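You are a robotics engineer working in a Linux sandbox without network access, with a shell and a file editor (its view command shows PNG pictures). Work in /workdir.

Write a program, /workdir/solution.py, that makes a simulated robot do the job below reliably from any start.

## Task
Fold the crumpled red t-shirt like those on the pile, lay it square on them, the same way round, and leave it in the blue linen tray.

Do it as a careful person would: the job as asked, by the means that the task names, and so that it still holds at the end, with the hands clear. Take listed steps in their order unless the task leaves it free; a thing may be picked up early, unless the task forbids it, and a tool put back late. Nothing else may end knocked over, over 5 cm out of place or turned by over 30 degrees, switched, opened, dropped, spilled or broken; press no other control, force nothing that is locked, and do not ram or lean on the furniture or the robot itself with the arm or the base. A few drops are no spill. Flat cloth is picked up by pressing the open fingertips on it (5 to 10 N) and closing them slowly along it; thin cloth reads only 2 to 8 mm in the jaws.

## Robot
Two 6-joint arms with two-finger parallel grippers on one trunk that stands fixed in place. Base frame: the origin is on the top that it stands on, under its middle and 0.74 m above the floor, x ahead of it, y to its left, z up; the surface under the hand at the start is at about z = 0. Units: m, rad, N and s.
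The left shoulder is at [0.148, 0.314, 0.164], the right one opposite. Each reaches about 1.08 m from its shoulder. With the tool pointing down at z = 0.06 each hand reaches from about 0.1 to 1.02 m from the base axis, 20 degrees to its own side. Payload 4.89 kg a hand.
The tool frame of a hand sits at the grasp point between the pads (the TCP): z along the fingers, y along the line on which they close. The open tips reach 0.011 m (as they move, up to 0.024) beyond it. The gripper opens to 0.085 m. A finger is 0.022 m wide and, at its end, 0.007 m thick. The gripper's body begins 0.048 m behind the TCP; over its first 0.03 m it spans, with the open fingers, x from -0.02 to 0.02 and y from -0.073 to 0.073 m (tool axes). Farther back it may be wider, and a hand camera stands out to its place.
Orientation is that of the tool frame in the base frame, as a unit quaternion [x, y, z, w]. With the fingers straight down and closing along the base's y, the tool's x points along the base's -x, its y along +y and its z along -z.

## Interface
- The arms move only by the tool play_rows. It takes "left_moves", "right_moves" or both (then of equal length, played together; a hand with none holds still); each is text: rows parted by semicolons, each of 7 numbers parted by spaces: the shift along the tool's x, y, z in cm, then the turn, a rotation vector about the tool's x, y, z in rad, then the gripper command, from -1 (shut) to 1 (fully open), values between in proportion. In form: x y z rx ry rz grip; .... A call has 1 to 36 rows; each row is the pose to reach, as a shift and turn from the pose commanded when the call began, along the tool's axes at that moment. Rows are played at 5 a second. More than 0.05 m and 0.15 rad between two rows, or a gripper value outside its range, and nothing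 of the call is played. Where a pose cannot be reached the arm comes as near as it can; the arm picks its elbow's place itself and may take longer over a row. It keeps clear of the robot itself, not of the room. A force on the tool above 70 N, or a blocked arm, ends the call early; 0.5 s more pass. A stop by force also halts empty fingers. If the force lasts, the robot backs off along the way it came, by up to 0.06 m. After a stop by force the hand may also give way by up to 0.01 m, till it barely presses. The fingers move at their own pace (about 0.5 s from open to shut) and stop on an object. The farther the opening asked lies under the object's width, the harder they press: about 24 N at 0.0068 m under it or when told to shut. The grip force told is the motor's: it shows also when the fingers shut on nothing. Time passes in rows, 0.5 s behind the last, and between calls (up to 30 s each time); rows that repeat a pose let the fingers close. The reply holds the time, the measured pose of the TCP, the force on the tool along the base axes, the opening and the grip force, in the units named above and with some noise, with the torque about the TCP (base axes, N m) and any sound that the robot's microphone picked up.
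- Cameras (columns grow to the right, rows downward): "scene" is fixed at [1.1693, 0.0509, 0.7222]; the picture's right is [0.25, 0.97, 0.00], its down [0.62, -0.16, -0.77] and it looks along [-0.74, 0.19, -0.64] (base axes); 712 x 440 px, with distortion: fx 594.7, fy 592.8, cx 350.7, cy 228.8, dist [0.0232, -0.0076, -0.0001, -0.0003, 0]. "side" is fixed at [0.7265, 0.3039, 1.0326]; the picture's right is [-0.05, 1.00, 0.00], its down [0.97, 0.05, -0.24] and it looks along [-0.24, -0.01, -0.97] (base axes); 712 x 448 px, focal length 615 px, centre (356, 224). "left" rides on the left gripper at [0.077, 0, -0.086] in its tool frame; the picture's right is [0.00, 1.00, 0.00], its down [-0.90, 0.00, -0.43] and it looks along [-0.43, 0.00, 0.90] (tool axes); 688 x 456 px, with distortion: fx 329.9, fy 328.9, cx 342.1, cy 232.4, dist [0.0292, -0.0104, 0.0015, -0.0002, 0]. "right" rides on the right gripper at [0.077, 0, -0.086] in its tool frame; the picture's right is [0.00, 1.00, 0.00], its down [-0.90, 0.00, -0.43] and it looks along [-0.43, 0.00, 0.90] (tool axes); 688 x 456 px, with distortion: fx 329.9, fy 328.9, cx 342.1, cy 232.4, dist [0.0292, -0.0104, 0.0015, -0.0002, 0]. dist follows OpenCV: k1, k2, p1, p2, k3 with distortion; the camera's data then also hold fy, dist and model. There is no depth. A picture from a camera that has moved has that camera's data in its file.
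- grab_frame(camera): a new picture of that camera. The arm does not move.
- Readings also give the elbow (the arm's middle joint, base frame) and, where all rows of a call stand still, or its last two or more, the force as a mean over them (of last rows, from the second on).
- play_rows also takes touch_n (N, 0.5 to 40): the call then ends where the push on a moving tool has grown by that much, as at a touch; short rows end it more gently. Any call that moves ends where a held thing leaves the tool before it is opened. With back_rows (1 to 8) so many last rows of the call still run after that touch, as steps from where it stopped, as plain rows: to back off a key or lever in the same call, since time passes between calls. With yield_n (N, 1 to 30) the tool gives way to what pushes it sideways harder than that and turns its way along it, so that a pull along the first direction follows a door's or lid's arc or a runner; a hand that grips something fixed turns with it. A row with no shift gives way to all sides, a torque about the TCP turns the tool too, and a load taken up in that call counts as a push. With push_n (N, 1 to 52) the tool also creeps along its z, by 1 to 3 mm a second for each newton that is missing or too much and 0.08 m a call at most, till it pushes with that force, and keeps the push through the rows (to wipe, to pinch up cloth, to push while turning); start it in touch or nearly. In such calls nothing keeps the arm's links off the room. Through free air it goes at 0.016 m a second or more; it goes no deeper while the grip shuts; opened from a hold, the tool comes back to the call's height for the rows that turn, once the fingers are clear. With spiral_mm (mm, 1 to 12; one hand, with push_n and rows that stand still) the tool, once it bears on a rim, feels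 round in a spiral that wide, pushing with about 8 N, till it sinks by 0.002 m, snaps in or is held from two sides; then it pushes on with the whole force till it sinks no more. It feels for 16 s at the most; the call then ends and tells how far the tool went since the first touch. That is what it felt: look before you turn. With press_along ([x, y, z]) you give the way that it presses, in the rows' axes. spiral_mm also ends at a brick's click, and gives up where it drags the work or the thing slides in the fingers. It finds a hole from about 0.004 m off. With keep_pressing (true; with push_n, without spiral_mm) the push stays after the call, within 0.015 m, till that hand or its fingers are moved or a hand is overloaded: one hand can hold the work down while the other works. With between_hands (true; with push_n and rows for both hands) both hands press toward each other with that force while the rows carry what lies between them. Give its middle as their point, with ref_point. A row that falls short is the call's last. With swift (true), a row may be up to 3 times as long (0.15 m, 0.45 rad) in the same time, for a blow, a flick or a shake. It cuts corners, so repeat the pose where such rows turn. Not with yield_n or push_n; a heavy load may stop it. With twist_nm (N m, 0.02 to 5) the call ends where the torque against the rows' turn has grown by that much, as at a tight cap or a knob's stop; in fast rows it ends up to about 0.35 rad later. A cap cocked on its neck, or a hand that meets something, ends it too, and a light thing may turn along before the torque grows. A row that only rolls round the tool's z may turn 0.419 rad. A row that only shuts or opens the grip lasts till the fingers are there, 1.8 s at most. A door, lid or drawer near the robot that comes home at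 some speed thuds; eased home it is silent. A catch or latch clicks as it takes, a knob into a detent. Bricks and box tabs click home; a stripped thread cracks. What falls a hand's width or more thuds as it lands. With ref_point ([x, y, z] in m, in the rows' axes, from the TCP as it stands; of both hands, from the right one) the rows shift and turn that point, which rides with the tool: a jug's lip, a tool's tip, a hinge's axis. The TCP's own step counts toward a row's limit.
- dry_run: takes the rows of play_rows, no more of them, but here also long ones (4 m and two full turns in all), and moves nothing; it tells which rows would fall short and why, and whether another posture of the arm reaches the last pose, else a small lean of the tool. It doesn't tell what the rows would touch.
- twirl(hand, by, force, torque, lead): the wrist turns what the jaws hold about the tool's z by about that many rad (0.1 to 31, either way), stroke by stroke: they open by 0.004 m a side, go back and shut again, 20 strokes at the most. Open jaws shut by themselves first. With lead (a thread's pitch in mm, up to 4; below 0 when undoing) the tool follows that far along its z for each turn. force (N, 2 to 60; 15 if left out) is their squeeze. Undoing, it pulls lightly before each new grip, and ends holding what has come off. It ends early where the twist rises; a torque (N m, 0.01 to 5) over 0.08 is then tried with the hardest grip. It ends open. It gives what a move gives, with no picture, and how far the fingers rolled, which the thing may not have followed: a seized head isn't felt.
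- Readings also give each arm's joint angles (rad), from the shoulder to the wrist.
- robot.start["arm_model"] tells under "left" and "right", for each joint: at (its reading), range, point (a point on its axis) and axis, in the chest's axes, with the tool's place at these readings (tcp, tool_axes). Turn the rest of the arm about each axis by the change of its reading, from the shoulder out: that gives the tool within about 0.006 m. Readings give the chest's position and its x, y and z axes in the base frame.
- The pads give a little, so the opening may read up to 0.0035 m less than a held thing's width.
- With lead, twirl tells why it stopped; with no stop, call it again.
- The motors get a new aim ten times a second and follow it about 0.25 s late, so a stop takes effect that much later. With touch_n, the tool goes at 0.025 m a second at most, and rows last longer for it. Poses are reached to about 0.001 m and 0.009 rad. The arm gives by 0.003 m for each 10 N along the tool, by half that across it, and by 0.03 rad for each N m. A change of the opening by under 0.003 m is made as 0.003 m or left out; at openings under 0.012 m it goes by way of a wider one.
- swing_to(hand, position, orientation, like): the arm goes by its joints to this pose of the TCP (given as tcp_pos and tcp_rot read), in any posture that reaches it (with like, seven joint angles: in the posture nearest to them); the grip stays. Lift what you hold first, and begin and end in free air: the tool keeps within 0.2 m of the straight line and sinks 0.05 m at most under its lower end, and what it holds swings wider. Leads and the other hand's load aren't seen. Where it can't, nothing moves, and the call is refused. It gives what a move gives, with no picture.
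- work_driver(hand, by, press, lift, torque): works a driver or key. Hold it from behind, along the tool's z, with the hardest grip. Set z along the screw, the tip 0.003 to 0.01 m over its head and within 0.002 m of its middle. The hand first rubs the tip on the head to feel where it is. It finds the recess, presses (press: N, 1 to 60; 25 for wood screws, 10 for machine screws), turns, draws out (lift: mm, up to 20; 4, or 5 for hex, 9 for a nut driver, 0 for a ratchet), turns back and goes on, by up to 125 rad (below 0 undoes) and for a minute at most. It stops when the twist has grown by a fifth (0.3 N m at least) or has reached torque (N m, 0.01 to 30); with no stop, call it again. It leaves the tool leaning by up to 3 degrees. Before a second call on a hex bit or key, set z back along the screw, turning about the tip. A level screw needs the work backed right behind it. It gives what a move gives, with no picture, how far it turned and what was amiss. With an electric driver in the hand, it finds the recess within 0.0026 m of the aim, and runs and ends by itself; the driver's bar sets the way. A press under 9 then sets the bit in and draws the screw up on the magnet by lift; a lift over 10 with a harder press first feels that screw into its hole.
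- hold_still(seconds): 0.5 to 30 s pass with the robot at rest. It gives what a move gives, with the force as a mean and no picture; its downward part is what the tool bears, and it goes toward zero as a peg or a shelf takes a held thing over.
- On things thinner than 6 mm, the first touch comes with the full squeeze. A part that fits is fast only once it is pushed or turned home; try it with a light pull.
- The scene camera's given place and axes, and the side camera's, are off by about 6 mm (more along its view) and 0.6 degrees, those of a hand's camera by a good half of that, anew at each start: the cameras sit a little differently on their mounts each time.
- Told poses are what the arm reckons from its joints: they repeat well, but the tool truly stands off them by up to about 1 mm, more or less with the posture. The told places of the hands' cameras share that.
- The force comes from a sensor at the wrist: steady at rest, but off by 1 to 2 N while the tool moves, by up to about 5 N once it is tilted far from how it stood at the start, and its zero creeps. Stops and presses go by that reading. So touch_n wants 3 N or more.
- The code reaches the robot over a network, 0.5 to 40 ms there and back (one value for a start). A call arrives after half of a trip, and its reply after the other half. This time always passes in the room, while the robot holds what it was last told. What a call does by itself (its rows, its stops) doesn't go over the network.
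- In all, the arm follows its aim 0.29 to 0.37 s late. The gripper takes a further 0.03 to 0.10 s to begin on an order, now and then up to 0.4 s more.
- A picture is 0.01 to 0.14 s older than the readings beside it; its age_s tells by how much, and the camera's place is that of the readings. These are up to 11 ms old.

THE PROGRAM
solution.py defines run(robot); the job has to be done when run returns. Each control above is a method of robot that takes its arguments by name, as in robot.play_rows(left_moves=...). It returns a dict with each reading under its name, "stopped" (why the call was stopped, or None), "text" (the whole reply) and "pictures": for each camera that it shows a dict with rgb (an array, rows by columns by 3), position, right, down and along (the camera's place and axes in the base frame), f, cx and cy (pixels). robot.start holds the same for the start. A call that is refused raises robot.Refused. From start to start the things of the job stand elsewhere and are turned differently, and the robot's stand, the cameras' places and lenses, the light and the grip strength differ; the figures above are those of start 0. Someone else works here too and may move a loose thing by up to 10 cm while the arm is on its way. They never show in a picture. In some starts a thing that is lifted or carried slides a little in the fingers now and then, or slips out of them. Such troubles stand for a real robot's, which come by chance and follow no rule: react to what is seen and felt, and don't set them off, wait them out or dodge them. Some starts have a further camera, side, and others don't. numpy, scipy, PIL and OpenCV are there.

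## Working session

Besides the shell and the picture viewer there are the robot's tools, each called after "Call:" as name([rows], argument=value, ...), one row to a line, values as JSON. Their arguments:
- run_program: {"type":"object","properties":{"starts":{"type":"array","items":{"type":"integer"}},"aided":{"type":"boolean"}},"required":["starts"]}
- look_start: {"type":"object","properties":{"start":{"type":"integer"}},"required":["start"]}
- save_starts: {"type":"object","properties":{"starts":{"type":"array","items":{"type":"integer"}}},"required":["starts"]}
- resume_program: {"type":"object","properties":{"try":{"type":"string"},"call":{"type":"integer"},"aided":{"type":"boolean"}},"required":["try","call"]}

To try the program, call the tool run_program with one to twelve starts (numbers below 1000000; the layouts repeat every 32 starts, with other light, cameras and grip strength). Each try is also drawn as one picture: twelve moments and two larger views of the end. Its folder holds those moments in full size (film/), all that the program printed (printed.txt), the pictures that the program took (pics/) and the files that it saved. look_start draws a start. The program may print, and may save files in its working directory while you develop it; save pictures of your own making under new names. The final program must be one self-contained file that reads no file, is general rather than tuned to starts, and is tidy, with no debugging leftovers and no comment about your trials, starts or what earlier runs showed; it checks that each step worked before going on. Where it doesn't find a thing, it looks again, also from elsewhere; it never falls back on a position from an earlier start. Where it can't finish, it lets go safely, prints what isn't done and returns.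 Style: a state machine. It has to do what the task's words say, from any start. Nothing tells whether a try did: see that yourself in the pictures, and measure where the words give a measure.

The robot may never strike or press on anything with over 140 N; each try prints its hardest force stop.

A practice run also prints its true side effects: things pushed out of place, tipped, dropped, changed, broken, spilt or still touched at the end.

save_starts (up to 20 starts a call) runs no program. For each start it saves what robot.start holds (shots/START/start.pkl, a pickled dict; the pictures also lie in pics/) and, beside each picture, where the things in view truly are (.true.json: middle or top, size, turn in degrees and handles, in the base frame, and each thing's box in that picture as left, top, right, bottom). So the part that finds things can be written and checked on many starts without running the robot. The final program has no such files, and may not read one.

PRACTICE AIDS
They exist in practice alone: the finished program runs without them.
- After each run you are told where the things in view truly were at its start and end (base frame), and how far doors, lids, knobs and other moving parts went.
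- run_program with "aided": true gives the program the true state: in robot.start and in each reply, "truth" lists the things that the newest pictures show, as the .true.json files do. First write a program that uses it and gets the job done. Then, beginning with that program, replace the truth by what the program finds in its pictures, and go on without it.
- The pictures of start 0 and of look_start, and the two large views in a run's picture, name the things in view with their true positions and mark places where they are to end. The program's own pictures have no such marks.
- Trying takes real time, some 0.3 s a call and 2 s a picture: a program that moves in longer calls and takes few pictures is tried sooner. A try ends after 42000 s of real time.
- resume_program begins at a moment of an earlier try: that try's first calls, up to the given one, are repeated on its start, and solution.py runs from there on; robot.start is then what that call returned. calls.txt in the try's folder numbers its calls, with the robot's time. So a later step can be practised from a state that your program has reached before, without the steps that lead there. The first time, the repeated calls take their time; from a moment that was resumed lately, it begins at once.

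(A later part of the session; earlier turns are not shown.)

View /workdir/view/o.jpg

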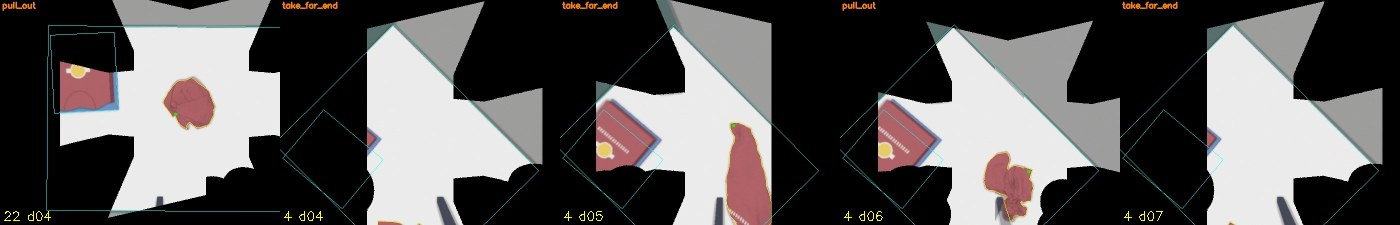

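```bash
cd /workdir; ls -la . src sim tools; wc -l src/*.py sim/*.py; cat build.sh
```

```text
.:
total 200
drwxr-xr-x 11 agent agent  4096 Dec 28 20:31 .
drwxr-xr-x 22 root  root   4096 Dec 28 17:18 ..
-rwxr-xr-x  1 agent agent   136 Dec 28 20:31 build.sh
-rw-r--r--  1 agent agent 73195 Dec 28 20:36 devsol.py
drwxr-xr-x  2 agent agent  4096 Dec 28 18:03 exp
-rw-r--r--  1 agent agent 66539 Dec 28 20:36 final.py
drwxr-xr-x  2 agent agent  4096 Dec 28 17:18 pics
drwxr-xr-x 18 agent agent  4096 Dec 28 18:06 runs
drwxr-xr-x 34 agent agent  4096 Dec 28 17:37 shots
drwxr-xr-x  4 agent agent  4096 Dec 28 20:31 sim
-rw-r--r--  1 agent agent 11514 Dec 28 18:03 solution.py
drwxr-xr-x  2 agent agent  4096 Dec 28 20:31 src
drwxr-xr-x  3 agent agent  4096 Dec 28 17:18 start0
drwxr-xr-x  2 agent agent  4096 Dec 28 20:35 tools
drwxr-xr-x  2 agent agent  4096 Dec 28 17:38 view

sim:
total 80
drwxr-xr-x  4 agent agent  4096 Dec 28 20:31 .
drwxr-xr-x 11 agent agent  4096 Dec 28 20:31 ..
-rw-r--r--  1 agent agent  9564 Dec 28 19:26 cloth.py
-rw-r--r--  1 agent agent   717 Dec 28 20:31 go.py
drwxr-xr-x  2 agent agent  4096 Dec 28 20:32 heaps
-rw-r--r--  1 agent agent 10436 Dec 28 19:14 jit.py
drwxr-xr-x  4 agent agent  4096 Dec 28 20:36 out
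-rw-r--r--  1 agent agent   851 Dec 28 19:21 t1.py
-rw-r--r--  1 agent agent  1605 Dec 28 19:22 t2.py
-rw-r--r--  1 agent agent  1779 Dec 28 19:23 t3.py
-rw-r--r--  1 agent agent  2412 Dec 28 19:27 t4.py
-rw-r--r--  1 agent agent  2739 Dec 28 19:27 t5.py
-rw-r--r--  1 agent agent 15811 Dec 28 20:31 world.py

src:
total 88
drwxr-xr-x  2 agent agent  4096 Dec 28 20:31 .
drwxr-xr-x 11 agent agent  4096 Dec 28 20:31 ..
-rw-r--r--  1 agent agent 18204 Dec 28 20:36 a_arms.py
-rw-r--r--  1 agent agent 15331 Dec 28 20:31 b_eyes.py
-rw-r--r--  1 agent agent 33004 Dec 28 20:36 c_job.py
-rw-r--r--  1 agent agent  6656 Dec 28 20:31 dev.py

tools:
total 40
drwxr-xr-x  2 agent agent 4096 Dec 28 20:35 .
drwxr-xr-x 11 agent agent 4096 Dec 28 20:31 ..
-rw-r--r--  1 agent agent  561 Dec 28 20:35 dm.py
-rw-r--r--  1 agent agent 1780 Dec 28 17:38 geo.py
-rwxr-xr-x  1 agent agent   50 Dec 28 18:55 lastpic.sh
-rw-r--r--  1 agent agent 2090 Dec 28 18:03 mock.py
-rw-r--r--  1 agent agent  603 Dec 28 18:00 mont.py
-rw-r--r--  1 agent agent  524 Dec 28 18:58 o3.py
-rw-r--r--  1 agent agent  786 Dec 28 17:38 ov2.py
-rw-r--r--  1 agent agent 1262 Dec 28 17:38 overview.py
   393 src/a_arms.py
   306 src/b_eyes.py
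   663 src/c_job.py
    99 src/dev.py
   191 sim/cloth.py
     6 sim/go.py
   164 sim/jit.py
    13 sim/t1.py
    17 sim/t2.py
    23 sim/t3.py
    28 sim/t4.py
    32 sim/t5.py
   204 sim/world.py
  2139 total
#!/bin/sh
cd /workdir/src; cat a_arms.py b_eyes.py c_job.py > /workdir/final.py; cat /workdir/final.py dev.py "$@" > /workdir/devsol.py
```

```bash
cd /workdir; cat src/a_arms.py
```

```text
"""Fold the crumpled red t-shirt and lay it square on the pile in the linen tray.

The shirt is spread by holding it at two corners and drawing it over the table until it lies flat
on its face. One side is folded in and the hem is brought up to the shoulders. Lifted by the folded
side, it is then let down on the pile in a zigzag that tucks the other side under. Every state
begins with a look, and whatever goes wrong leads back to spreading.
"""
import itertools
import math
from collections import namedtuple

import cv2
import numpy as np
from scipy.optimize import minimize
from scipy.spatial.transform import Rotation

PI = math.pi


class Trouble(Exception):
    """A step did not do what it should."""


class NoWay(Trouble):
    """The arms cannot make a move."""


# ---------------------------------------------------------------- plane geometry

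def unit(angle):
    return np.stack([np.cos(angle), np.sin(angle)], -1)


def bearing(vector):
    return np.arctan2(vector[..., 1], vector[..., 0])


def length(vector):
    return np.linalg.norm(vector, axis=-1)


def wrap(angle, middle=0.0):
    return (angle - middle + PI) % (2 * PI) - PI + middle


class Frame:
    """A place and heading on the table, or an array of them."""

    def __init__(self, origin, angle):
        self.origin, self.angle = np.asarray(origin, float), angle
        self.x, self.y = unit(angle), unit(angle + PI / 2)

    def world(self, points):
        points = np.asarray(points, float)
        return self.origin + points[..., :1] * self.x + points[..., 1:2] * self.y

    def local(self, points):
        offset = np.asarray(points, float)[..., :2] - self.origin
        return np.stack([(offset * self.x).sum(-1), (offset * self.y).sum(-1)], -1)

    def moved(self, shift):
        return Frame(self.world(shift), self.angle)


def outside_box(points, half):
    """Signed distance from a box that is centred on the origin."""
    excess = np.abs(points) - half
    return length(np.maximum(excess, 0)) + np.minimum(excess.max(-1), 0)


# ---------------------------------------------------------------- the things of the job

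TRAY_HALF = np.array([0.195, 0.16])
TRAY_RIM = 0.009
PILE_HALF = np.array([0.186, 0.143])
PILE_TOP = 0.043


class Room:
    """What the arms have to keep clear of. The tray's x points away from the collars."""

    def __init__(self, cameras):
        self.cameras = np.array(cameras).reshape(-1, 3)
        self.table = self.table_half = self.tray = None

    def on_table(self, points):
        return -outside_box(self.table.local(points), self.table_half)

    def off_tray(self, points):
        return outside_box(self.tray.local(points), TRAY_HALF)

    def free(self, points):
        """How far points lie inside the bare part of the table."""
        feet = [length(points - base[:2]) - 0.08 for base in BASES.values()]
        return np.min([self.on_table(points), self.off_tray(points), length(points) - 0.05, *feet], 0)

    def clearance(self, centres, radii):
        x, y, z = np.moveaxis(centres, -1, 0)
        gaps = [z, np.hypot(x + 0.1 * z, y) - 0.035]
        gaps += [length(centres - camera) - 0.07 for camera in self.cameras]
        if self.tray is not None:
            gaps.append(np.hypot(np.maximum(self.off_tray(centres) + 0.012, 0), np.maximum(z - PILE_TOP, 0)))
        if self.table is not None:
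            beside = self.table_half[1] + 0.05 - self.table.local(centres)[..., 1]
            gaps.append(np.maximum(beside, z - 0.4))
        return np.min(gaps, 0) - radii


# ---------------------------------------------------------------- the arms

HANDS = ("left", "right")
OTHER = {"left": "right", "right": "left"}
BASES = {"left": np.array([0.06, 0.42, 0.164]), "right": np.array([0.06, -0.42, 0.164])}
UP = np.array([0.0, 0.0, 1.0])
DOWN = Rotation.from_quat([0, 1, 0, 0])
FINGERTIP = 0.022
OPEN, AJAR, SHUT = 1.0, 0.0, -1.0

# A pose is the fingertips' place, the hand's heading, its lean along and across that, and the grip.
YAW, PITCH, ROLL, GRIP = 3, 4, 5, 6
ANY_LEAN = np.array([lean for lean in itertools.product(np.arange(-4, 5) * 0.3, repeat=2)
                     if math.hypot(*lean) < 1.3])
BOTH_TIPS_DOWN = np.array([(pitch, 0.0) for pitch in np.arange(-5, 6) * 0.2])

Aim = namedtuple("Aim", "point yaw grip leans", defaults=[ANY_LEAN])
Step = namedtuple("Step", "speed aims pause", defaults=[0.0])
Leg = namedtuple("Leg", "poses seconds")

GRIPPER = np.array([[0, 0, -0.07], [0, 0.045, -0.05], [0, -0.045, -0.05], [0.077, 0, -0.09],
                    [0, 0.02, -0.005], [0, -0.02, -0.005]])
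RADII = np.repeat([0.075, 0.06, 0.065, 0.048, 0.046, 0.035, 0.028, 0.016], [2, 6, 2, 10, 6, 1, 3, 2])
MOVING = slice(5, -2)


def attitude(poses):
    zero = np.zeros(len(poses))
    turn = Rotation.from_rotvec(np.c_[zero, zero, poses[:, YAW]])
    return turn * Rotation.from_rotvec(np.c_[poses[:, ROLL], -poses[:, PITCH], zero]) * DOWN


def arm_shape(hand, poses):
    """Centres of the spheres that cover the arm, and its leeway at each of its limits (1 is ample)."""
    axes = attitude(poses).as_matrix()
    along, base, inward = axes[:, :, 2], BASES[hand], 1 if hand == "right" else -1
    tcp = poses[:, :3] - FINGERTIP * along - base
    wrist = tcp - 0.242 * along
    radius = np.maximum(length(wrist[:, :2]), 0.134)
    azimuth = bearing(wrist) - inward * np.arcsin(0.1333 / radius)
    ahead = np.c_[unit(azimuth), 0 * azimuth]
    normal = np.cross(UP, ahead)
    link = np.cross(along, normal)
    spread = length(link)
    link /= spread[:, None] + 1e-9
    offset = inward * normal
    forearm = wrist - 0.0997 * link - 0.1333 * offset
    span = length(forearm)
    bend = np.arccos(np.clip((span ** 2 - 0.425 ** 2 - 0.3922 ** 2) / (2 * 0.425 * 0.3922), -1, 1))
    lift = (np.arctan2((forearm * ahead).sum(1), forearm[:, 2])
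            - np.arctan2(0.3922 * np.sin(bend), 0.425 + 0.3922 * np.cos(bend)))
    elbow = 0.425 * (np.sin(lift)[:, None] * ahead + np.cos(lift)[:, None] * UP)
    roll = wrap(np.arctan2((axes[:, :, 1] * link).sum(1), -(axes[:, :, 0] * link).sum(1)), azimuth - poses[:, YAW])
    links = [(0 * offset - 0.1 * UP, 0 * offset, 2), (0.138 * offset, elbow + 0.138 * offset, 6),
             (elbow + 0.07 * offset, elbow, 2), (0.85 * elbow + 0.15 * forearm, forearm, 7),
             (forearm + 0.045 * offset, forearm + 0.133 * offset, 3), (wrist - 0.05 * link, wrist, 2),
             (wrist + 0.04 * along, wrist + 0.15 * along, 4)]
    centres = [np.linspace(start, end, count, axis=1) for start, end, count in links]
    centres.append(tcp[:, None] + GRIPPER @ axes.transpose(0, 2, 1))
    centres = np.concatenate(centres, 1)
    itself = length(centres[:, -10:, None] - centres[:, None, :6]) - RADII[-10:, None] - RADII[:6]
    leeway = [(0.808 - span) / 0.04, (span - 0.2) / 0.06, (radius - 0.235) / 0.04, (spread - 0.3) / 0.2,
              (2.9 - np.abs(roll)) / 0.4, (itself.min((1, 2)) - 0.03) / 0.04]
    return centres + base, np.stack(leeway, 1)


def arm_gaps(left, right):
    """The least gap between every one of some shapes of the left arm and of the right one."""
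    a, b = (shapes.reshape(-1, 3).astype(np.float32) for shapes in (left, right))
    distance = np.sqrt(np.maximum((a * a).sum(1)[:, None] + (b * b).sum(1) - 2 * a @ b.T, 0))
    distance = distance.reshape(len(left), len(RADII), len(right), len(RADII))
    return ((distance - RADII.astype(np.float32)).min(3) - RADII[:, None]).min(1)


def strain(leeway):
    return np.where(leeway < 0, np.inf, 2 * np.clip(1 - leeway, 0, 1) ** 2)


def cheapest(costs, changes):
    """Dynamic programming over a chain of choices; changes holds one matrix for each axis of a cost."""
    totals = [costs[0]]
    for cost, change in zip(costs[1:], changes):
        total = totals[-1]
        for matrix in change:
            total = (total[..., None] + matrix.reshape(len(matrix), *[1] * (total.ndim - 1), -1)).min(0)
        totals.append(total + cost)
    picks = [np.unravel_index(totals[-1].argmin(), totals[-1].shape)]
    for total, change in zip(totals[-2::-1], changes[::-1]):
        total = total + sum(np.ix_(*[matrix[:, k] for matrix, k in zip(change, picks[-1])]))
        picks.append(np.unravel_index(total.argmin(), total.shape))
    return totals[-1].min(), picks[::-1]


class Course:
    """The leans open to one hand along a chain of aims."""

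    def __init__(self, hand, aims, room, extra):
        poses = [np.c_[np.tile([*aim.point, aim.yaw], (len(aim.leans), 1)), aim.leans,
                       np.full(len(aim.leans), aim.grip)] for aim in aims]
        stacked = np.vstack(poses)
        shapes, leeway = arm_shape(hand, stacked)
        gap = room.clearance(shapes[:, MOVING], RADII[MOVING]).min(1)
        cost = strain(leeway).sum(1) + 0.3 * strain(gap / 0.015) + 0.5 * length(stacked[:, PITCH:GRIP]) ** 2
        cost[0] = extra
        cuts = np.cumsum([len(p) for p in poses])[:-1]
        keep = [np.isfinite(c) for c in np.split(cost, cuts)]
        self.cost = np.inf
        if all(k.any() for k in keep):
            self.poses, self.shapes, self.costs = ([part[k] for part, k in zip(np.split(whole, cuts), keep)]
                                                   for whole in (stacked, shapes, cost))
            self.changes = [0.25 * length(a[:, None, PITCH:GRIP] - b[:, PITCH:GRIP]) ** 2
                            / (length(a[0, :3] - b[0, :3]) + 0.003) for a, b in zip(self.poses, self.poses[1:])]
            self.cost = cheapest(self.costs, [[c] for c in self.changes])[0]


class Arms:
    """Plans and plays moves of both hands."""

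    def __init__(self, robot, room):
        self.robot, self.room = robot, room
        self.pose, self.holding = {}, set()
        self.read(robot.start)

    def read(self, reply):
        self.reply = reply
        for hand in HANDS:
            turn = Rotation.from_quat(reply[hand + "_tcp_rot"])
            point = np.array(reply[hand + "_tcp_pos"]) + turn.apply(FINGERTIP * UP)
            _, _, z, w = (turn * DOWN.inv()).as_quat()
            last = self.pose.get(hand, [0, 0, 0, bearing(point - BASES[hand]), 0, 0, OPEN])
            yaw = wrap(2 * math.atan2(z, w), last[YAW])
            roll, pitch, _ = (Rotation.from_rotvec(-yaw * UP) * turn * DOWN.inv()).as_rotvec()
            self.pose[hand] = np.array([*point, yaw, -pitch, roll, last[GRIP]])

    def point(self, hand):
        return self.pose[hand][:3].copy()

    def gap(self, hand):
        return self.reply[hand + "_finger_gap"]

    def here(self, hand, shift=(0, 0, 0), grip=None):
        pose = self.pose[hand]
        return Aim(pose[:3] + shift, pose[YAW], pose[GRIP] if grip is None else grip, pose[None, PITCH:GRIP])

    def plan(self, *legs, twists=(0.0,), period=PI, loose=()):
        """Chooses the leans for legs of steps and returns the cost and the legs to follow.

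        A hand that holds nothing, or is named as loose, may have one of the twists and any number of
        periods added to its yaws. The others keep the twist that they have toward their first aim.
        """
        steps = [step for leg in legs for step in leg]
        ends = {}
        for hand in HANDS:
            pose = self.pose[hand]
            ends[hand] = [Aim(pose[:3], pose[YAW], pose[GRIP], pose[None, PITCH:GRIP])]
            for step in steps:
                ends[hand].append(step.aims.get(hand, ends[hand][-1]))
        counts = [max(math.ceil(max(length(np.subtract(aims[k + 1].point, aims[k].point)) / 0.14,
                                    3 if k == 0 else abs(aims[k + 1].yaw - aims[k].yaw) / 0.6, 1))
                      for aims in ends.values()) for k in range(len(steps))]
        options = [self.courses(hand, ends[hand], counts, twists, period, hand in self.holding - set(loose))
                   for hand in HANDS]
        best = (np.inf,)
        for left, right in sorted(itertools.product(*options), key=lambda pair: pair[0].cost + pair[1].cost)[:12]:
            if left.cost + right.cost > best[0] - 1:
                break
            costs = [a[:, None] + b + 2 * strain((arm_gaps(p, q) - 0.01) / 0.05) if k else a[:, None] + b
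                     for k, (a, b, p, q) in enumerate(zip(left.costs, right.costs, left.shapes, right.shapes))]
            cost, picks = cheapest(costs, list(zip(left.changes, right.changes)))
            if cost < best[0]:
                best = cost, np.array([[p[i], q[j]] for p, q, (i, j) in zip(left.poses, right.poses, picks)])
        if len(best) == 1:
            raise NoWay("the arms cannot make the move")
        return best[0], self.timed(best[1], legs, counts)

    def courses(self, hand, ends, counts, twists, period, bound):
        moved = [aim is not ends[0] for aim in ends]
        if not any(moved):
            turns = [(0.0, 0.0)]
        else:
            first = ends[moved.index(True)]
            if bound:
                turns = [(ends[0].yaw - first.yaw, 0.0)]
            else:
                middle = bearing(np.asarray(first.point) - BASES[hand])
                turns = [(twist + k * period, 2 * abs(twist) + 0.3 * abs(first.yaw + twist + k * period - ends[0].yaw))
                         for twist in twists for k in range(-4, 5)
                         if abs(first.yaw + twist + k * period - middle) < 3.2]
        found = []
        for turn, extra in turns:
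            turned = [aim._replace(yaw=aim.yaw + turn * flag) for aim, flag in zip(ends, moved)]
            chain = turned[:1]
            for a, b, count in zip(turned, turned[1:], counts):
                far = length(np.subtract(a.point, b.point)) > 0.06 or abs(a.yaw - b.yaw) > 0.3
                for share in np.arange(1, count) / count:
                    point, yaw = (np.multiply(p, 1 - share) + np.multiply(q, share) for p, q in zip(a[:2], b[:2]))
                    chain.append(Aim(point, yaw, b.grip, np.vstack([ANY_LEAN] * int(far) + [a.leans[:1], b.leans])))
                chain.append(b)
            found.append(Course(hand, chain, self.room, extra))
        return [course for course in found if course.cost < np.inf]

    @staticmethod
    def timed(nodes, legs, counts):
        done, counts, result = 0, iter(counts), []
        for leg in legs:
            poses, seconds = [nodes[done]], [0.0]
            for step in leg:
                for _ in range(next(counts)):
                    done += 1
                    change = nodes[done] - poses[-1]
                    turn = length(change[:, YAW:GRIP]).max()
                    seconds.append(max(length(change[:, :3]).max() / step.speed, turn / 1.4, 0.01))
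                    poses.append(nodes[done])
                if step.pause:
                    poses.append(poses[-1])
                    seconds.append(step.pause)
            result.append(Leg(np.array(poses), np.cumsum(seconds)))
        return result

    def follow(self, leg, **options):
        count = math.ceil(leg.seconds[-1] / 0.2)
        times = np.arange(1, count + 1) / count * leg.seconds[-1]
        nodes = np.array([[self.pose[hand] for hand in HANDS], *leg.poses[1:]]).reshape(len(leg.poses), -1)
        rows = np.array([np.interp(times, leg.seconds, column) for column in nodes.T]).T.reshape(count, 2, -1)
        shapes = [arm_shape(hand, rows[:, k])[0] for k, hand in enumerate(HANDS)]
        if np.diag(arm_gaps(*shapes)).min() < -0.005:
            raise NoWay("the arms would meet")
        for first in range(0, count, 36):
            stopped = self.play({hand: rows[first:first + 36, k] for k, hand in enumerate(HANDS)}, **options)
            if stopped:
                return stopped
        if max(length(self.point(hand) - rows[-1, k, :3]) for k, hand in enumerate(HANDS)) > 0.02:
            raise Trouble("an arm fell short")
        return None

    def go(self, *steps, **options):
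        self.follow(self.plan(steps, **options)[1][0])

    def play(self, rows, **options):
        """Plays rows of poses for some hands; returns why a touch ended them, if one did."""
        for hand, poses in rows.items():
            poses = np.vstack([self.pose[hand], poses])
            turns = attitude(poses)
            tcp = poses[:, :3] - turns.apply(FINGERTIP * UP)
            back = turns[0].inv()
            table = np.c_[100 * back.apply(tcp - tcp[0]), (back * turns).as_rotvec(), poses[:, GRIP].clip(-1, 1)]
            options[hand + "_moves"] = "; ".join(" ".join(f"{v:.4f}" for v in row) for row in table[1:])
            if length(np.diff(tcp, axis=0)).max() > 0.049 or (turns[:-1].inv() * turns[1:]).magnitude().max() > 0.145:
                options["swift"] = True
        try:
            reply = self.robot.play_rows(**options)
        except self.robot.Refused as refusal:
            raise NoWay(f"a move was refused: {refusal}") from refusal
        for hand, poses in rows.items():
            self.pose[hand] = poses[-1]
        self.read(reply)
        lost = {hand for hand in self.holding if self.gap(hand) < 0.0012}
        self.holding -= lost
        if lost:
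            raise Trouble("the cloth slipped out of the " + " and the ".join(sorted(lost)) + " hand")
        if reply["stopped"] and ("touch_n" not in options or "limit" in reply["stopped"]):
            raise Trouble(reply["stopped"])
        return reply["stopped"]

    def still(self, hands, grips, rises=None):
        """Rows that work the fingers and at most raise the hands a little."""
        rows = {hand: np.tile(self.pose[hand], (len(grips), 1)) for hand in hands}
        for poses in rows.values():
            poses[:, GRIP] = grips
            poses[:, 2] += rises or 0
        return rows

    def pinch(self, hands):
        """Presses the open fingertips on the cloth and closes them."""
        grip = self.pose[hands[0]][GRIP]
        self.play(self.still(hands, [grip] * 3 + [SHUT]), push_n=7)
        caught = {hand for hand in hands if self.gap(hand) > 0.0014}
        self.holding |= caught
        if len(caught) < len(hands):
            raise Trouble("a pinch caught no cloth")

    def release(self, hands=HANDS):
        """Opens the fingers and raises them clear."""
        self.holding -= set(hands)
        self.play(self.still(hands, [AJAR] * 5, [0, 0.004, 0.03, 0.07, 0.11]))
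```

```bash
cd /workdir; cat src/b_eyes.py
```

```text
# ---------------------------------------------------------------- seeing

CELL = 0.0025
CORNER = np.array([-0.4, -0.85])
GRID = CORNER + CELL * np.stack(np.meshgrid(np.arange(620), np.arange(760), indexing="ij"), -1).astype(np.float32)
FINGER = np.array([[x, y, z] for x in (-0.017, 0.017)
                   for y, z in [(0.038, 0.016), (0.06, 0.016), (0.03, -0.05), (0.09, -0.025), (0.09, -0.05)]])


def project(picture, points):
    offset = points - np.float32(picture["position"])
    x, y, depth = (offset @ np.float32(picture[axis]) for axis in ("right", "down", "along"))
    x, y = x / np.maximum(depth, 1e-3), y / np.maximum(depth, 1e-3)
    k1, k2, p1, p2, k3 = picture.get("dist") or [0] * 5
    r2 = np.minimum(x * x + y * y, 3)
    gain = 1 + r2 * (k1 + r2 * (k2 + r2 * k3))
    x, y = (x * gain + np.clip(2 * p1 * x * y + p2 * (r2 + 2 * x * x), -0.1, 0.1),
            y * gain + np.clip(2 * p2 * x * y + p1 * (r2 + 2 * y * y), -0.1, 0.1))
    return np.stack([picture["f"] * x + picture["cx"], picture.get("fy", picture["f"]) * y + picture["cy"]], -1), depth


def sample(image, points, blank=0):
    """Values of a map of the table at points."""
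    cells = ((np.asarray(points) - CORNER) / CELL).astype(np.float32)
    rows = cells.reshape(-1, cells.shape[-2] if cells.ndim > 1 else 1, 2)
    values = cv2.remap(image.astype(np.float32, copy=False), rows[..., 1], rows[..., 0], cv2.INTER_LINEAR,
                       borderValue=blank)
    return values.reshape(cells.shape[:-1])


def disc(radius):
    size = 2 * round(radius / CELL) + 1
    return cv2.getStructuringElement(cv2.MORPH_ELLIPSE, (size, size))


def morph(mask, operation, radius):
    return cv2.morphologyEx(mask.astype(np.uint8), operation, disc(radius)) > 0


def distance_to(mask):
    return cv2.distanceTransform((~mask).astype(np.uint8), cv2.DIST_L2, 5) * CELL


def largest(mask):
    """The largest patch of a mask, with its holes filled."""
    patch = np.zeros(mask.shape, np.uint8)
    rings, _ = cv2.findContours(mask.astype(np.uint8), cv2.RETR_EXTERNAL, cv2.CHAIN_APPROX_NONE)
    if rings:
        cv2.drawContours(patch, [max(rings, key=cv2.contourArea)], 0, 1, -1)
    return patch > 0


def area(mask):
    return mask.sum() * CELL ** 2


def box(half):
    return np.array([[1, 1], [-1, 1], [-1, -1], [1, -1]]) * half


def inner_points(outline, step):
    """A lattice of points that fills an outline."""
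    low, high = outline.min(0), outline.max(0)
    counts = np.ceil((high - low) / step)
    axes = [a + (np.arange(n) + 0.5) / n * (b - a) for a, b, n in zip(low, high, counts)]
    ring = outline.astype(np.float32)
    return np.array([p for p in itertools.product(*axes) if cv2.pointPolygonTest(ring, p, False) > 0])


def fit(points, evidence, guesses, blur=0.006):
    """The frame, at or near one of the guesses, in which the points gather the most evidence."""
    coarse, fine = (cv2.GaussianBlur(evidence.astype(np.float32), (0, 0), width / CELL) for width in (0.02, blur))

    def descend(image, start, reach):
        return minimize(lambda p: -sample(image, Frame(p[:2], p[2]).world(points)).mean(), start, method="Nelder-Mead",
                        options=dict(initial_simplex=start + reach * np.diag([1, 1, 3, 0])[:, :3],
                                     xatol=reach / 30, fatol=1, maxfev=150))

    rough = sorted((descend(coarse, np.r_[g.origin, g.angle], 0.04) for g in guesses), key=lambda r: r.fun)
    best = min((descend(fine, r.x, 0.012) for r in rough[:3]), key=lambda r: r.fun)
    return Frame(best.x[:2], best.x[2])


class View:
    """A hand camera's picture in colours relative to the table's, and the part that the robot leaves clear."""

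    def __init__(self, picture, hand, arms):
        self.picture = picture
        rgb = cv2.GaussianBlur(picture["rgb"].astype(np.float32), (0, 0), 0.7)
        clear = np.ones(rgb.shape[:2], np.uint8)
        for arm in HANDS:
            spheres = arm_shape(arm, arms.pose[arm][None])[0][0][:-10 if arm == hand else None]
            pixels, depth = project(picture, spheres)
            for (u, v), z, radius in zip(pixels, depth, RADII):
                if z > 0.07:
                    stretch = math.hypot(picture["f"], u - picture["cx"], v - picture["cy"])
                    if stretch < 2.2 * picture["f"]:
                        cv2.circle(clear, (int(u), int(v)), int(stretch * (radius + 0.012) / z), 0, -1)
        turn = attitude(arms.pose[hand][None])[0]
        for side in (1, -1):
            corners = arms.point(hand) + turn.apply(FINGER * [1, side, 1] - FINGERTIP * UP)
            cv2.fillConvexPoly(clear, cv2.convexHull(project(picture, corners)[0].astype(np.int32)), 0)
        pixels = rgb[clear > 0][::7]
        low, high = np.percentile(pixels.min(1), [80, 95])
        white = pixels[(pixels.min(1) >= low) & (pixels.min(1) <= high)].mean(0)
        self.layers = np.dstack([rgb / white, clear]).astype(np.float32)

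    def from_above(self, height):
        pixels, depth = project(self.picture, np.dstack([GRID, np.full(GRID.shape[:2], height, np.float32)]))
        layers = cv2.remap(self.layers, pixels.astype(np.float32), None, cv2.INTER_LINEAR)
        return layers[..., :3], (layers[..., 3] > 0.99) & (depth > 0.05)


class Plan:
    """What some views show of a level plane, as maps."""

    def __init__(self, views, height):
        shape = GRID.shape[:2]
        self.seen, self.blue, self.yellow, unlike = (np.zeros(shape, bool) for _ in range(4))
        self.light = np.zeros(shape, np.float32)
        for view in views:
            colour, clear = view.from_above(height)
            r, g, b = np.moveaxis(colour, -1, 0)
            self.seen |= clear
            self.blue |= clear & (b - r > 0.35 * b + 0.03) & (b > 1.2 * g)
            self.yellow |= clear & (r - b > 0.4 * r + 0.1) & (g > 0.68 * r)
            unlike |= clear & (r - (g + b) / 2 < 0.22 * r + 0.015)
            self.light = np.maximum(self.light, colour.min(-1) * clear)
        self.red = morph(self.seen & ~unlike, cv2.MORPH_OPEN, 0.003)
        self.yellow = morph(self.yellow, cv2.MORPH_OPEN, 0.005)


def find_tray(views):
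    """The tray's frame: blue along its rim, red inside and nothing of either around it."""
    plan = Plan(views, TRAY_RIM)
    rim = plan.blue & (distance_to(plan.red) < 0.04) & (distance_to(plan.light > 0.6) < 0.04)
    patch = largest(morph(rim, cv2.MORPH_DILATE, 0.04)) & rim
    if area(patch) < 0.003:
        raise Trouble("the tray is not in sight")
    pile = largest(plan.red & (distance_to(patch) < 0.18))
    evidence = 2.0 * plan.blue + 0.3 * plan.red - (plan.seen & ~plan.blue & ~pile)
    guesses = [Frame(GRID[mask].mean(0), angle) for mask in (patch, pile) for angle in np.arange(4) * PI / 4]
    tray = fit(inner_points(box(TRAY_HALF), 0.008), evidence, guesses, 0.004)
    return tray, sample(plan.seen, tray.world(inner_points(box(TRAY_HALF + 0.02), 0.02))).mean()


def find_pile(views, tray):
    """The frame of the pile's top shirt, whose x points away from the collar."""
    plan = Plan(views, PILE_TOP)
    top = largest(plan.red & (outside_box(tray.local(GRID), TRAY_HALF) < 0.02))
    points = inner_points(PILE_OUTLINE, 0.006)
    return fit(points, 2.0 * top - plan.seen, [tray, Frame(tray.origin, tray.angle + PI)], 0.004)


def find_table(views, tray):
    """The table's frame and half size, from the straight lines where its pale top ends."""
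    plan = Plan(views, 0.0)
    light = cv2.GaussianBlur(plan.light, (0, 0), 1.5)
    slope = np.dstack(np.gradient(light))
    plain = morph(plan.seen & ~plan.red & ~plan.blue, cv2.MORPH_ERODE, 0.012)
    edge = plain & (length(slope) > 0.022) & (light > 0.5) & (outside_box(tray.local(GRID), TRAY_HALF) > 0.005)
    points, outward, weight = GRID[edge], bearing(-slope[edge]), length(slope[edge])
    pale = GRID[largest(morph(light > 0.65, cv2.MORPH_OPEN, 0.02))]
    best = (-1,)
    for angle in tray.angle + np.arange(-0.3, 0.3, 0.01):
        score, limits = 0, []
        for normal in angle + np.arange(4) * PI / 2:
            facing = np.abs(wrap(outward - normal)) < 0.35
            least = max((tray.origin @ unit(normal)) + 0.14, 0.1)
            votes, bins = np.histogram(points[facing] @ unit(normal), np.arange(least, 1.2, 0.004),
                                       weights=weight[facing])
            votes = np.convolve(votes, [1, 2, 1], "same")
            score += votes.max()
            limits.append(bins[votes.argmax()] + 0.002 if votes.max() > 15 else None)
        best = max(best, (score, angle, limits))
    _, angle, limits = best
    far, left, near, right = (limit or np.percentile(pale @ unit(angle + k * PI / 2), 99.5)
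                              for k, limit in enumerate(limits))
    return Frame([0, 0], angle).moved([(far - near) / 2, (left - right) / 2]), np.array([far + near, left + right]) / 2


# The flat shirt: x from the hem toward the collar, y to the left of that.
HALF_OUTLINE = np.array([(0, 0.242), (0.412, 0.242), (0.405, 0.29), (0.53, 0.355), (0.618, 0.2), (0.675, 0.073),
                         (0.662, 0.03)])
OUTLINE = np.vstack([HALF_OUTLINE, HALF_OUTLINE[::-1] * [1, -1]])
BODY = inner_points(OUTLINE, 0.01)
SHIRT_LENGTH = OUTLINE[:, 0].max()
PILE_OUTLINE = np.vstack([box(PILE_HALF)[[3, 0]],
                          [(-0.148, 0.143), (-0.186, 0.073), (-0.173, 0), (-0.186, -0.073), (-0.148, -0.143)]])
# The hem's corners and the sleeves' tips, by kind and side: the place and the way that it points.
CORNERS = {(kind, side): (np.array([x, side * y]), side * way) for side in (1, -1)
           for kind, x, y, way in [("hem", 0.0, 0.242, 0.75 * PI), ("sleeve", 0.53, 0.355, 0.45 * PI)]}
PRINT = np.array([0.488, 0.0])
INSET = 0.02


def grasp_place(corner):
    place, way = CORNERS[corner]
    return place - INSET * unit(way)


class Cloth:
    """The loose shirt as it lies on the table."""

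    def __init__(self, views, room):
        plan = Plan(views, 0.006)
        self.bare = (room.on_table(GRID) > 0.005) & (room.off_tray(GRID) > 0.01)
        self.known = plan.seen & self.bare
        red = morph((plan.red | plan.yellow) & (room.on_table(GRID) > -0.02) & (room.off_tray(GRID) > 0.01),
                    cv2.MORPH_CLOSE, 0.003)
        self.mask = largest(red)
        self.area = area(self.mask)
        if self.area < 0.004:
            raise Trouble("the shirt is not in sight")
        self.face_up = area(plan.yellow & self.mask) > 0.001
        self.centre = GRID[self.mask].mean(0)
        self.clear = self.known & ~self.mask
        self.hidden = area(morph(self.mask, cv2.MORPH_DILATE, 0.01) & self.bare & ~plan.seen)
        rim = self.mask & ~morph(self.mask, cv2.MORPH_ERODE, CELL) & (distance_to(self.clear) < 0.006)
        self.rim = GRID[rim].astype(float)
        self.evidence = 1.0 * self.mask - self.clear

    def match(self, outline, angles):
        """The frame in which an outline covers the cloth best, and their intersection over union."""
        points = inner_points(outline, 0.01)
        middle = points.mean(0)
        frame = fit(points - middle, self.evidence, [Frame(self.centre, angle) for angle in angles]).moved(-middle)
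        size = cv2.contourArea(outline.astype(np.float32))
        both, bare = (sample(mask, frame.world(points)).mean() * size for mask in (self.mask, self.clear))
        return frame, both / (area(self.mask & self.known) + bare)

    def shortfall(self, frame, points):
        """How far the cloth stays from the farthest of some points that it should cover."""
        places = frame.world(points)
        return (sample(distance_to(self.mask), places) * (sample(self.known, places) > 0.5)).max()

    def as_laid(self, ends):
        """Corners that lie open if the shirt is doubled along the line between the ends that it was held by."""
        line = Frame(ends.mean(0), bearing(ends[1] - ends[0]))
        step = 0.01
        lattice = np.stack(np.meshgrid(np.arange(-0.6, 0.6, step), np.arange(0, 0.75, step)), -1)
        side = np.sign(line.local(self.centre)[1])
        mask, clear = (sample(m, line.world(lattice * [1, side])) > 0.5 for m in (self.mask, self.clear))
        best = (0,)
        for p, q in itertools.permutations(inner_ring(), 2):
            if p[1] < 0 or abs(length(q - p) - length(ends[1] - ends[0])) > 0.035:
                continue
            held = Frame((p + q) / 2, bearing(q - p))
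            shape = np.zeros(mask.shape, np.uint8)
            for flip in (1, -1):
                cv2.fillPoly(shape, [((held.local(OUTLINE) * [1, flip] + [0.6, 0]) / step).round().astype(np.int32)], 1)
            score = (shape & mask).sum() / (self.area / step ** 2 + (shape & clear).sum())
            if score > best[0]:
                best = score, held
        if best[0] < 0.7:
            return {}
        held = best[1]
        mirror = int(side * np.sign(held.local(PRINT)[1]))
        ring = held.local(OUTLINE).astype(np.float32)
        corners = {}
        for (kind, flank), (place, way) in CORNERS.items():
            x, y = held.local(place)
            flip = [1, side * np.sign(y)]
            covered = cv2.pointPolygonTest(ring, (x, -y), True) > -0.01
            if abs(y) < 0.04 or not covered:
                corners[kind, flank * mirror] = (line.world(np.multiply([x, y], flip)),
                                                 line.angle + bearing(unit(way - held.angle) * flip))
        return corners

    def grasp_near(self, place, way, radius=0.06):
        """A place for the fingers just inside the cloth's point that sticks out that way near a place."""
        near = self.rim[length(self.rim - place) < radius]
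        if not len(near):
            return None
        tip = near[((near - place) @ unit(way) - 0.25 * length(near - place)).argmax()]
        inward = GRID[self.mask & (length(GRID - tip) < 0.04)].mean(0) - tip
        return tip + INSET * inward / length(inward)

    def tips(self):
        """Points of the outline with the way that they point, those that stick out the most first."""
        core = morph(self.mask, cv2.MORPH_OPEN, 0.0225)
        height = sample(distance_to(core if core.any() else self.mask), self.rim)
        found = []
        for k in np.argsort(-height):
            if all(length(self.rim[k] - place) > 0.06 for place, _ in found):
                inward = GRID[self.mask & (length(GRID - self.rim[k]) < 0.04)].mean(0) - self.rim[k]
                found.append((self.rim[k], bearing(-inward)))
            if len(found) == 6:
                break
        return found

    def edge(self, frame, start, way):
        """How far the cloth goes from a point of a frame along a direction of it, over a strip some centimetres wide."""
        along = np.arange(0, 0.5, CELL / 2)
        across = np.array([-way[1], way[0]]) * np.linspace(-0.015, 0.015, 5)[:, None, None]
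        inside = sample(self.mask, frame.world(np.add(start, along[:, None] * way + across))) > 0.5
        return np.median(along[inside.argmin(1)])


def inner_ring():
    """Places just inside the outline where fingers may have held the shirt."""
    ring = [a + (b - a) * k / n for a, b in zip(OUTLINE, np.roll(OUTLINE, -1, 0))
            for n in [math.ceil(length(b - a) / 0.035)] for k in range(n)]
    return [p - INSET * unit(bearing(p - BODY.mean(0))) for p in ring]
```

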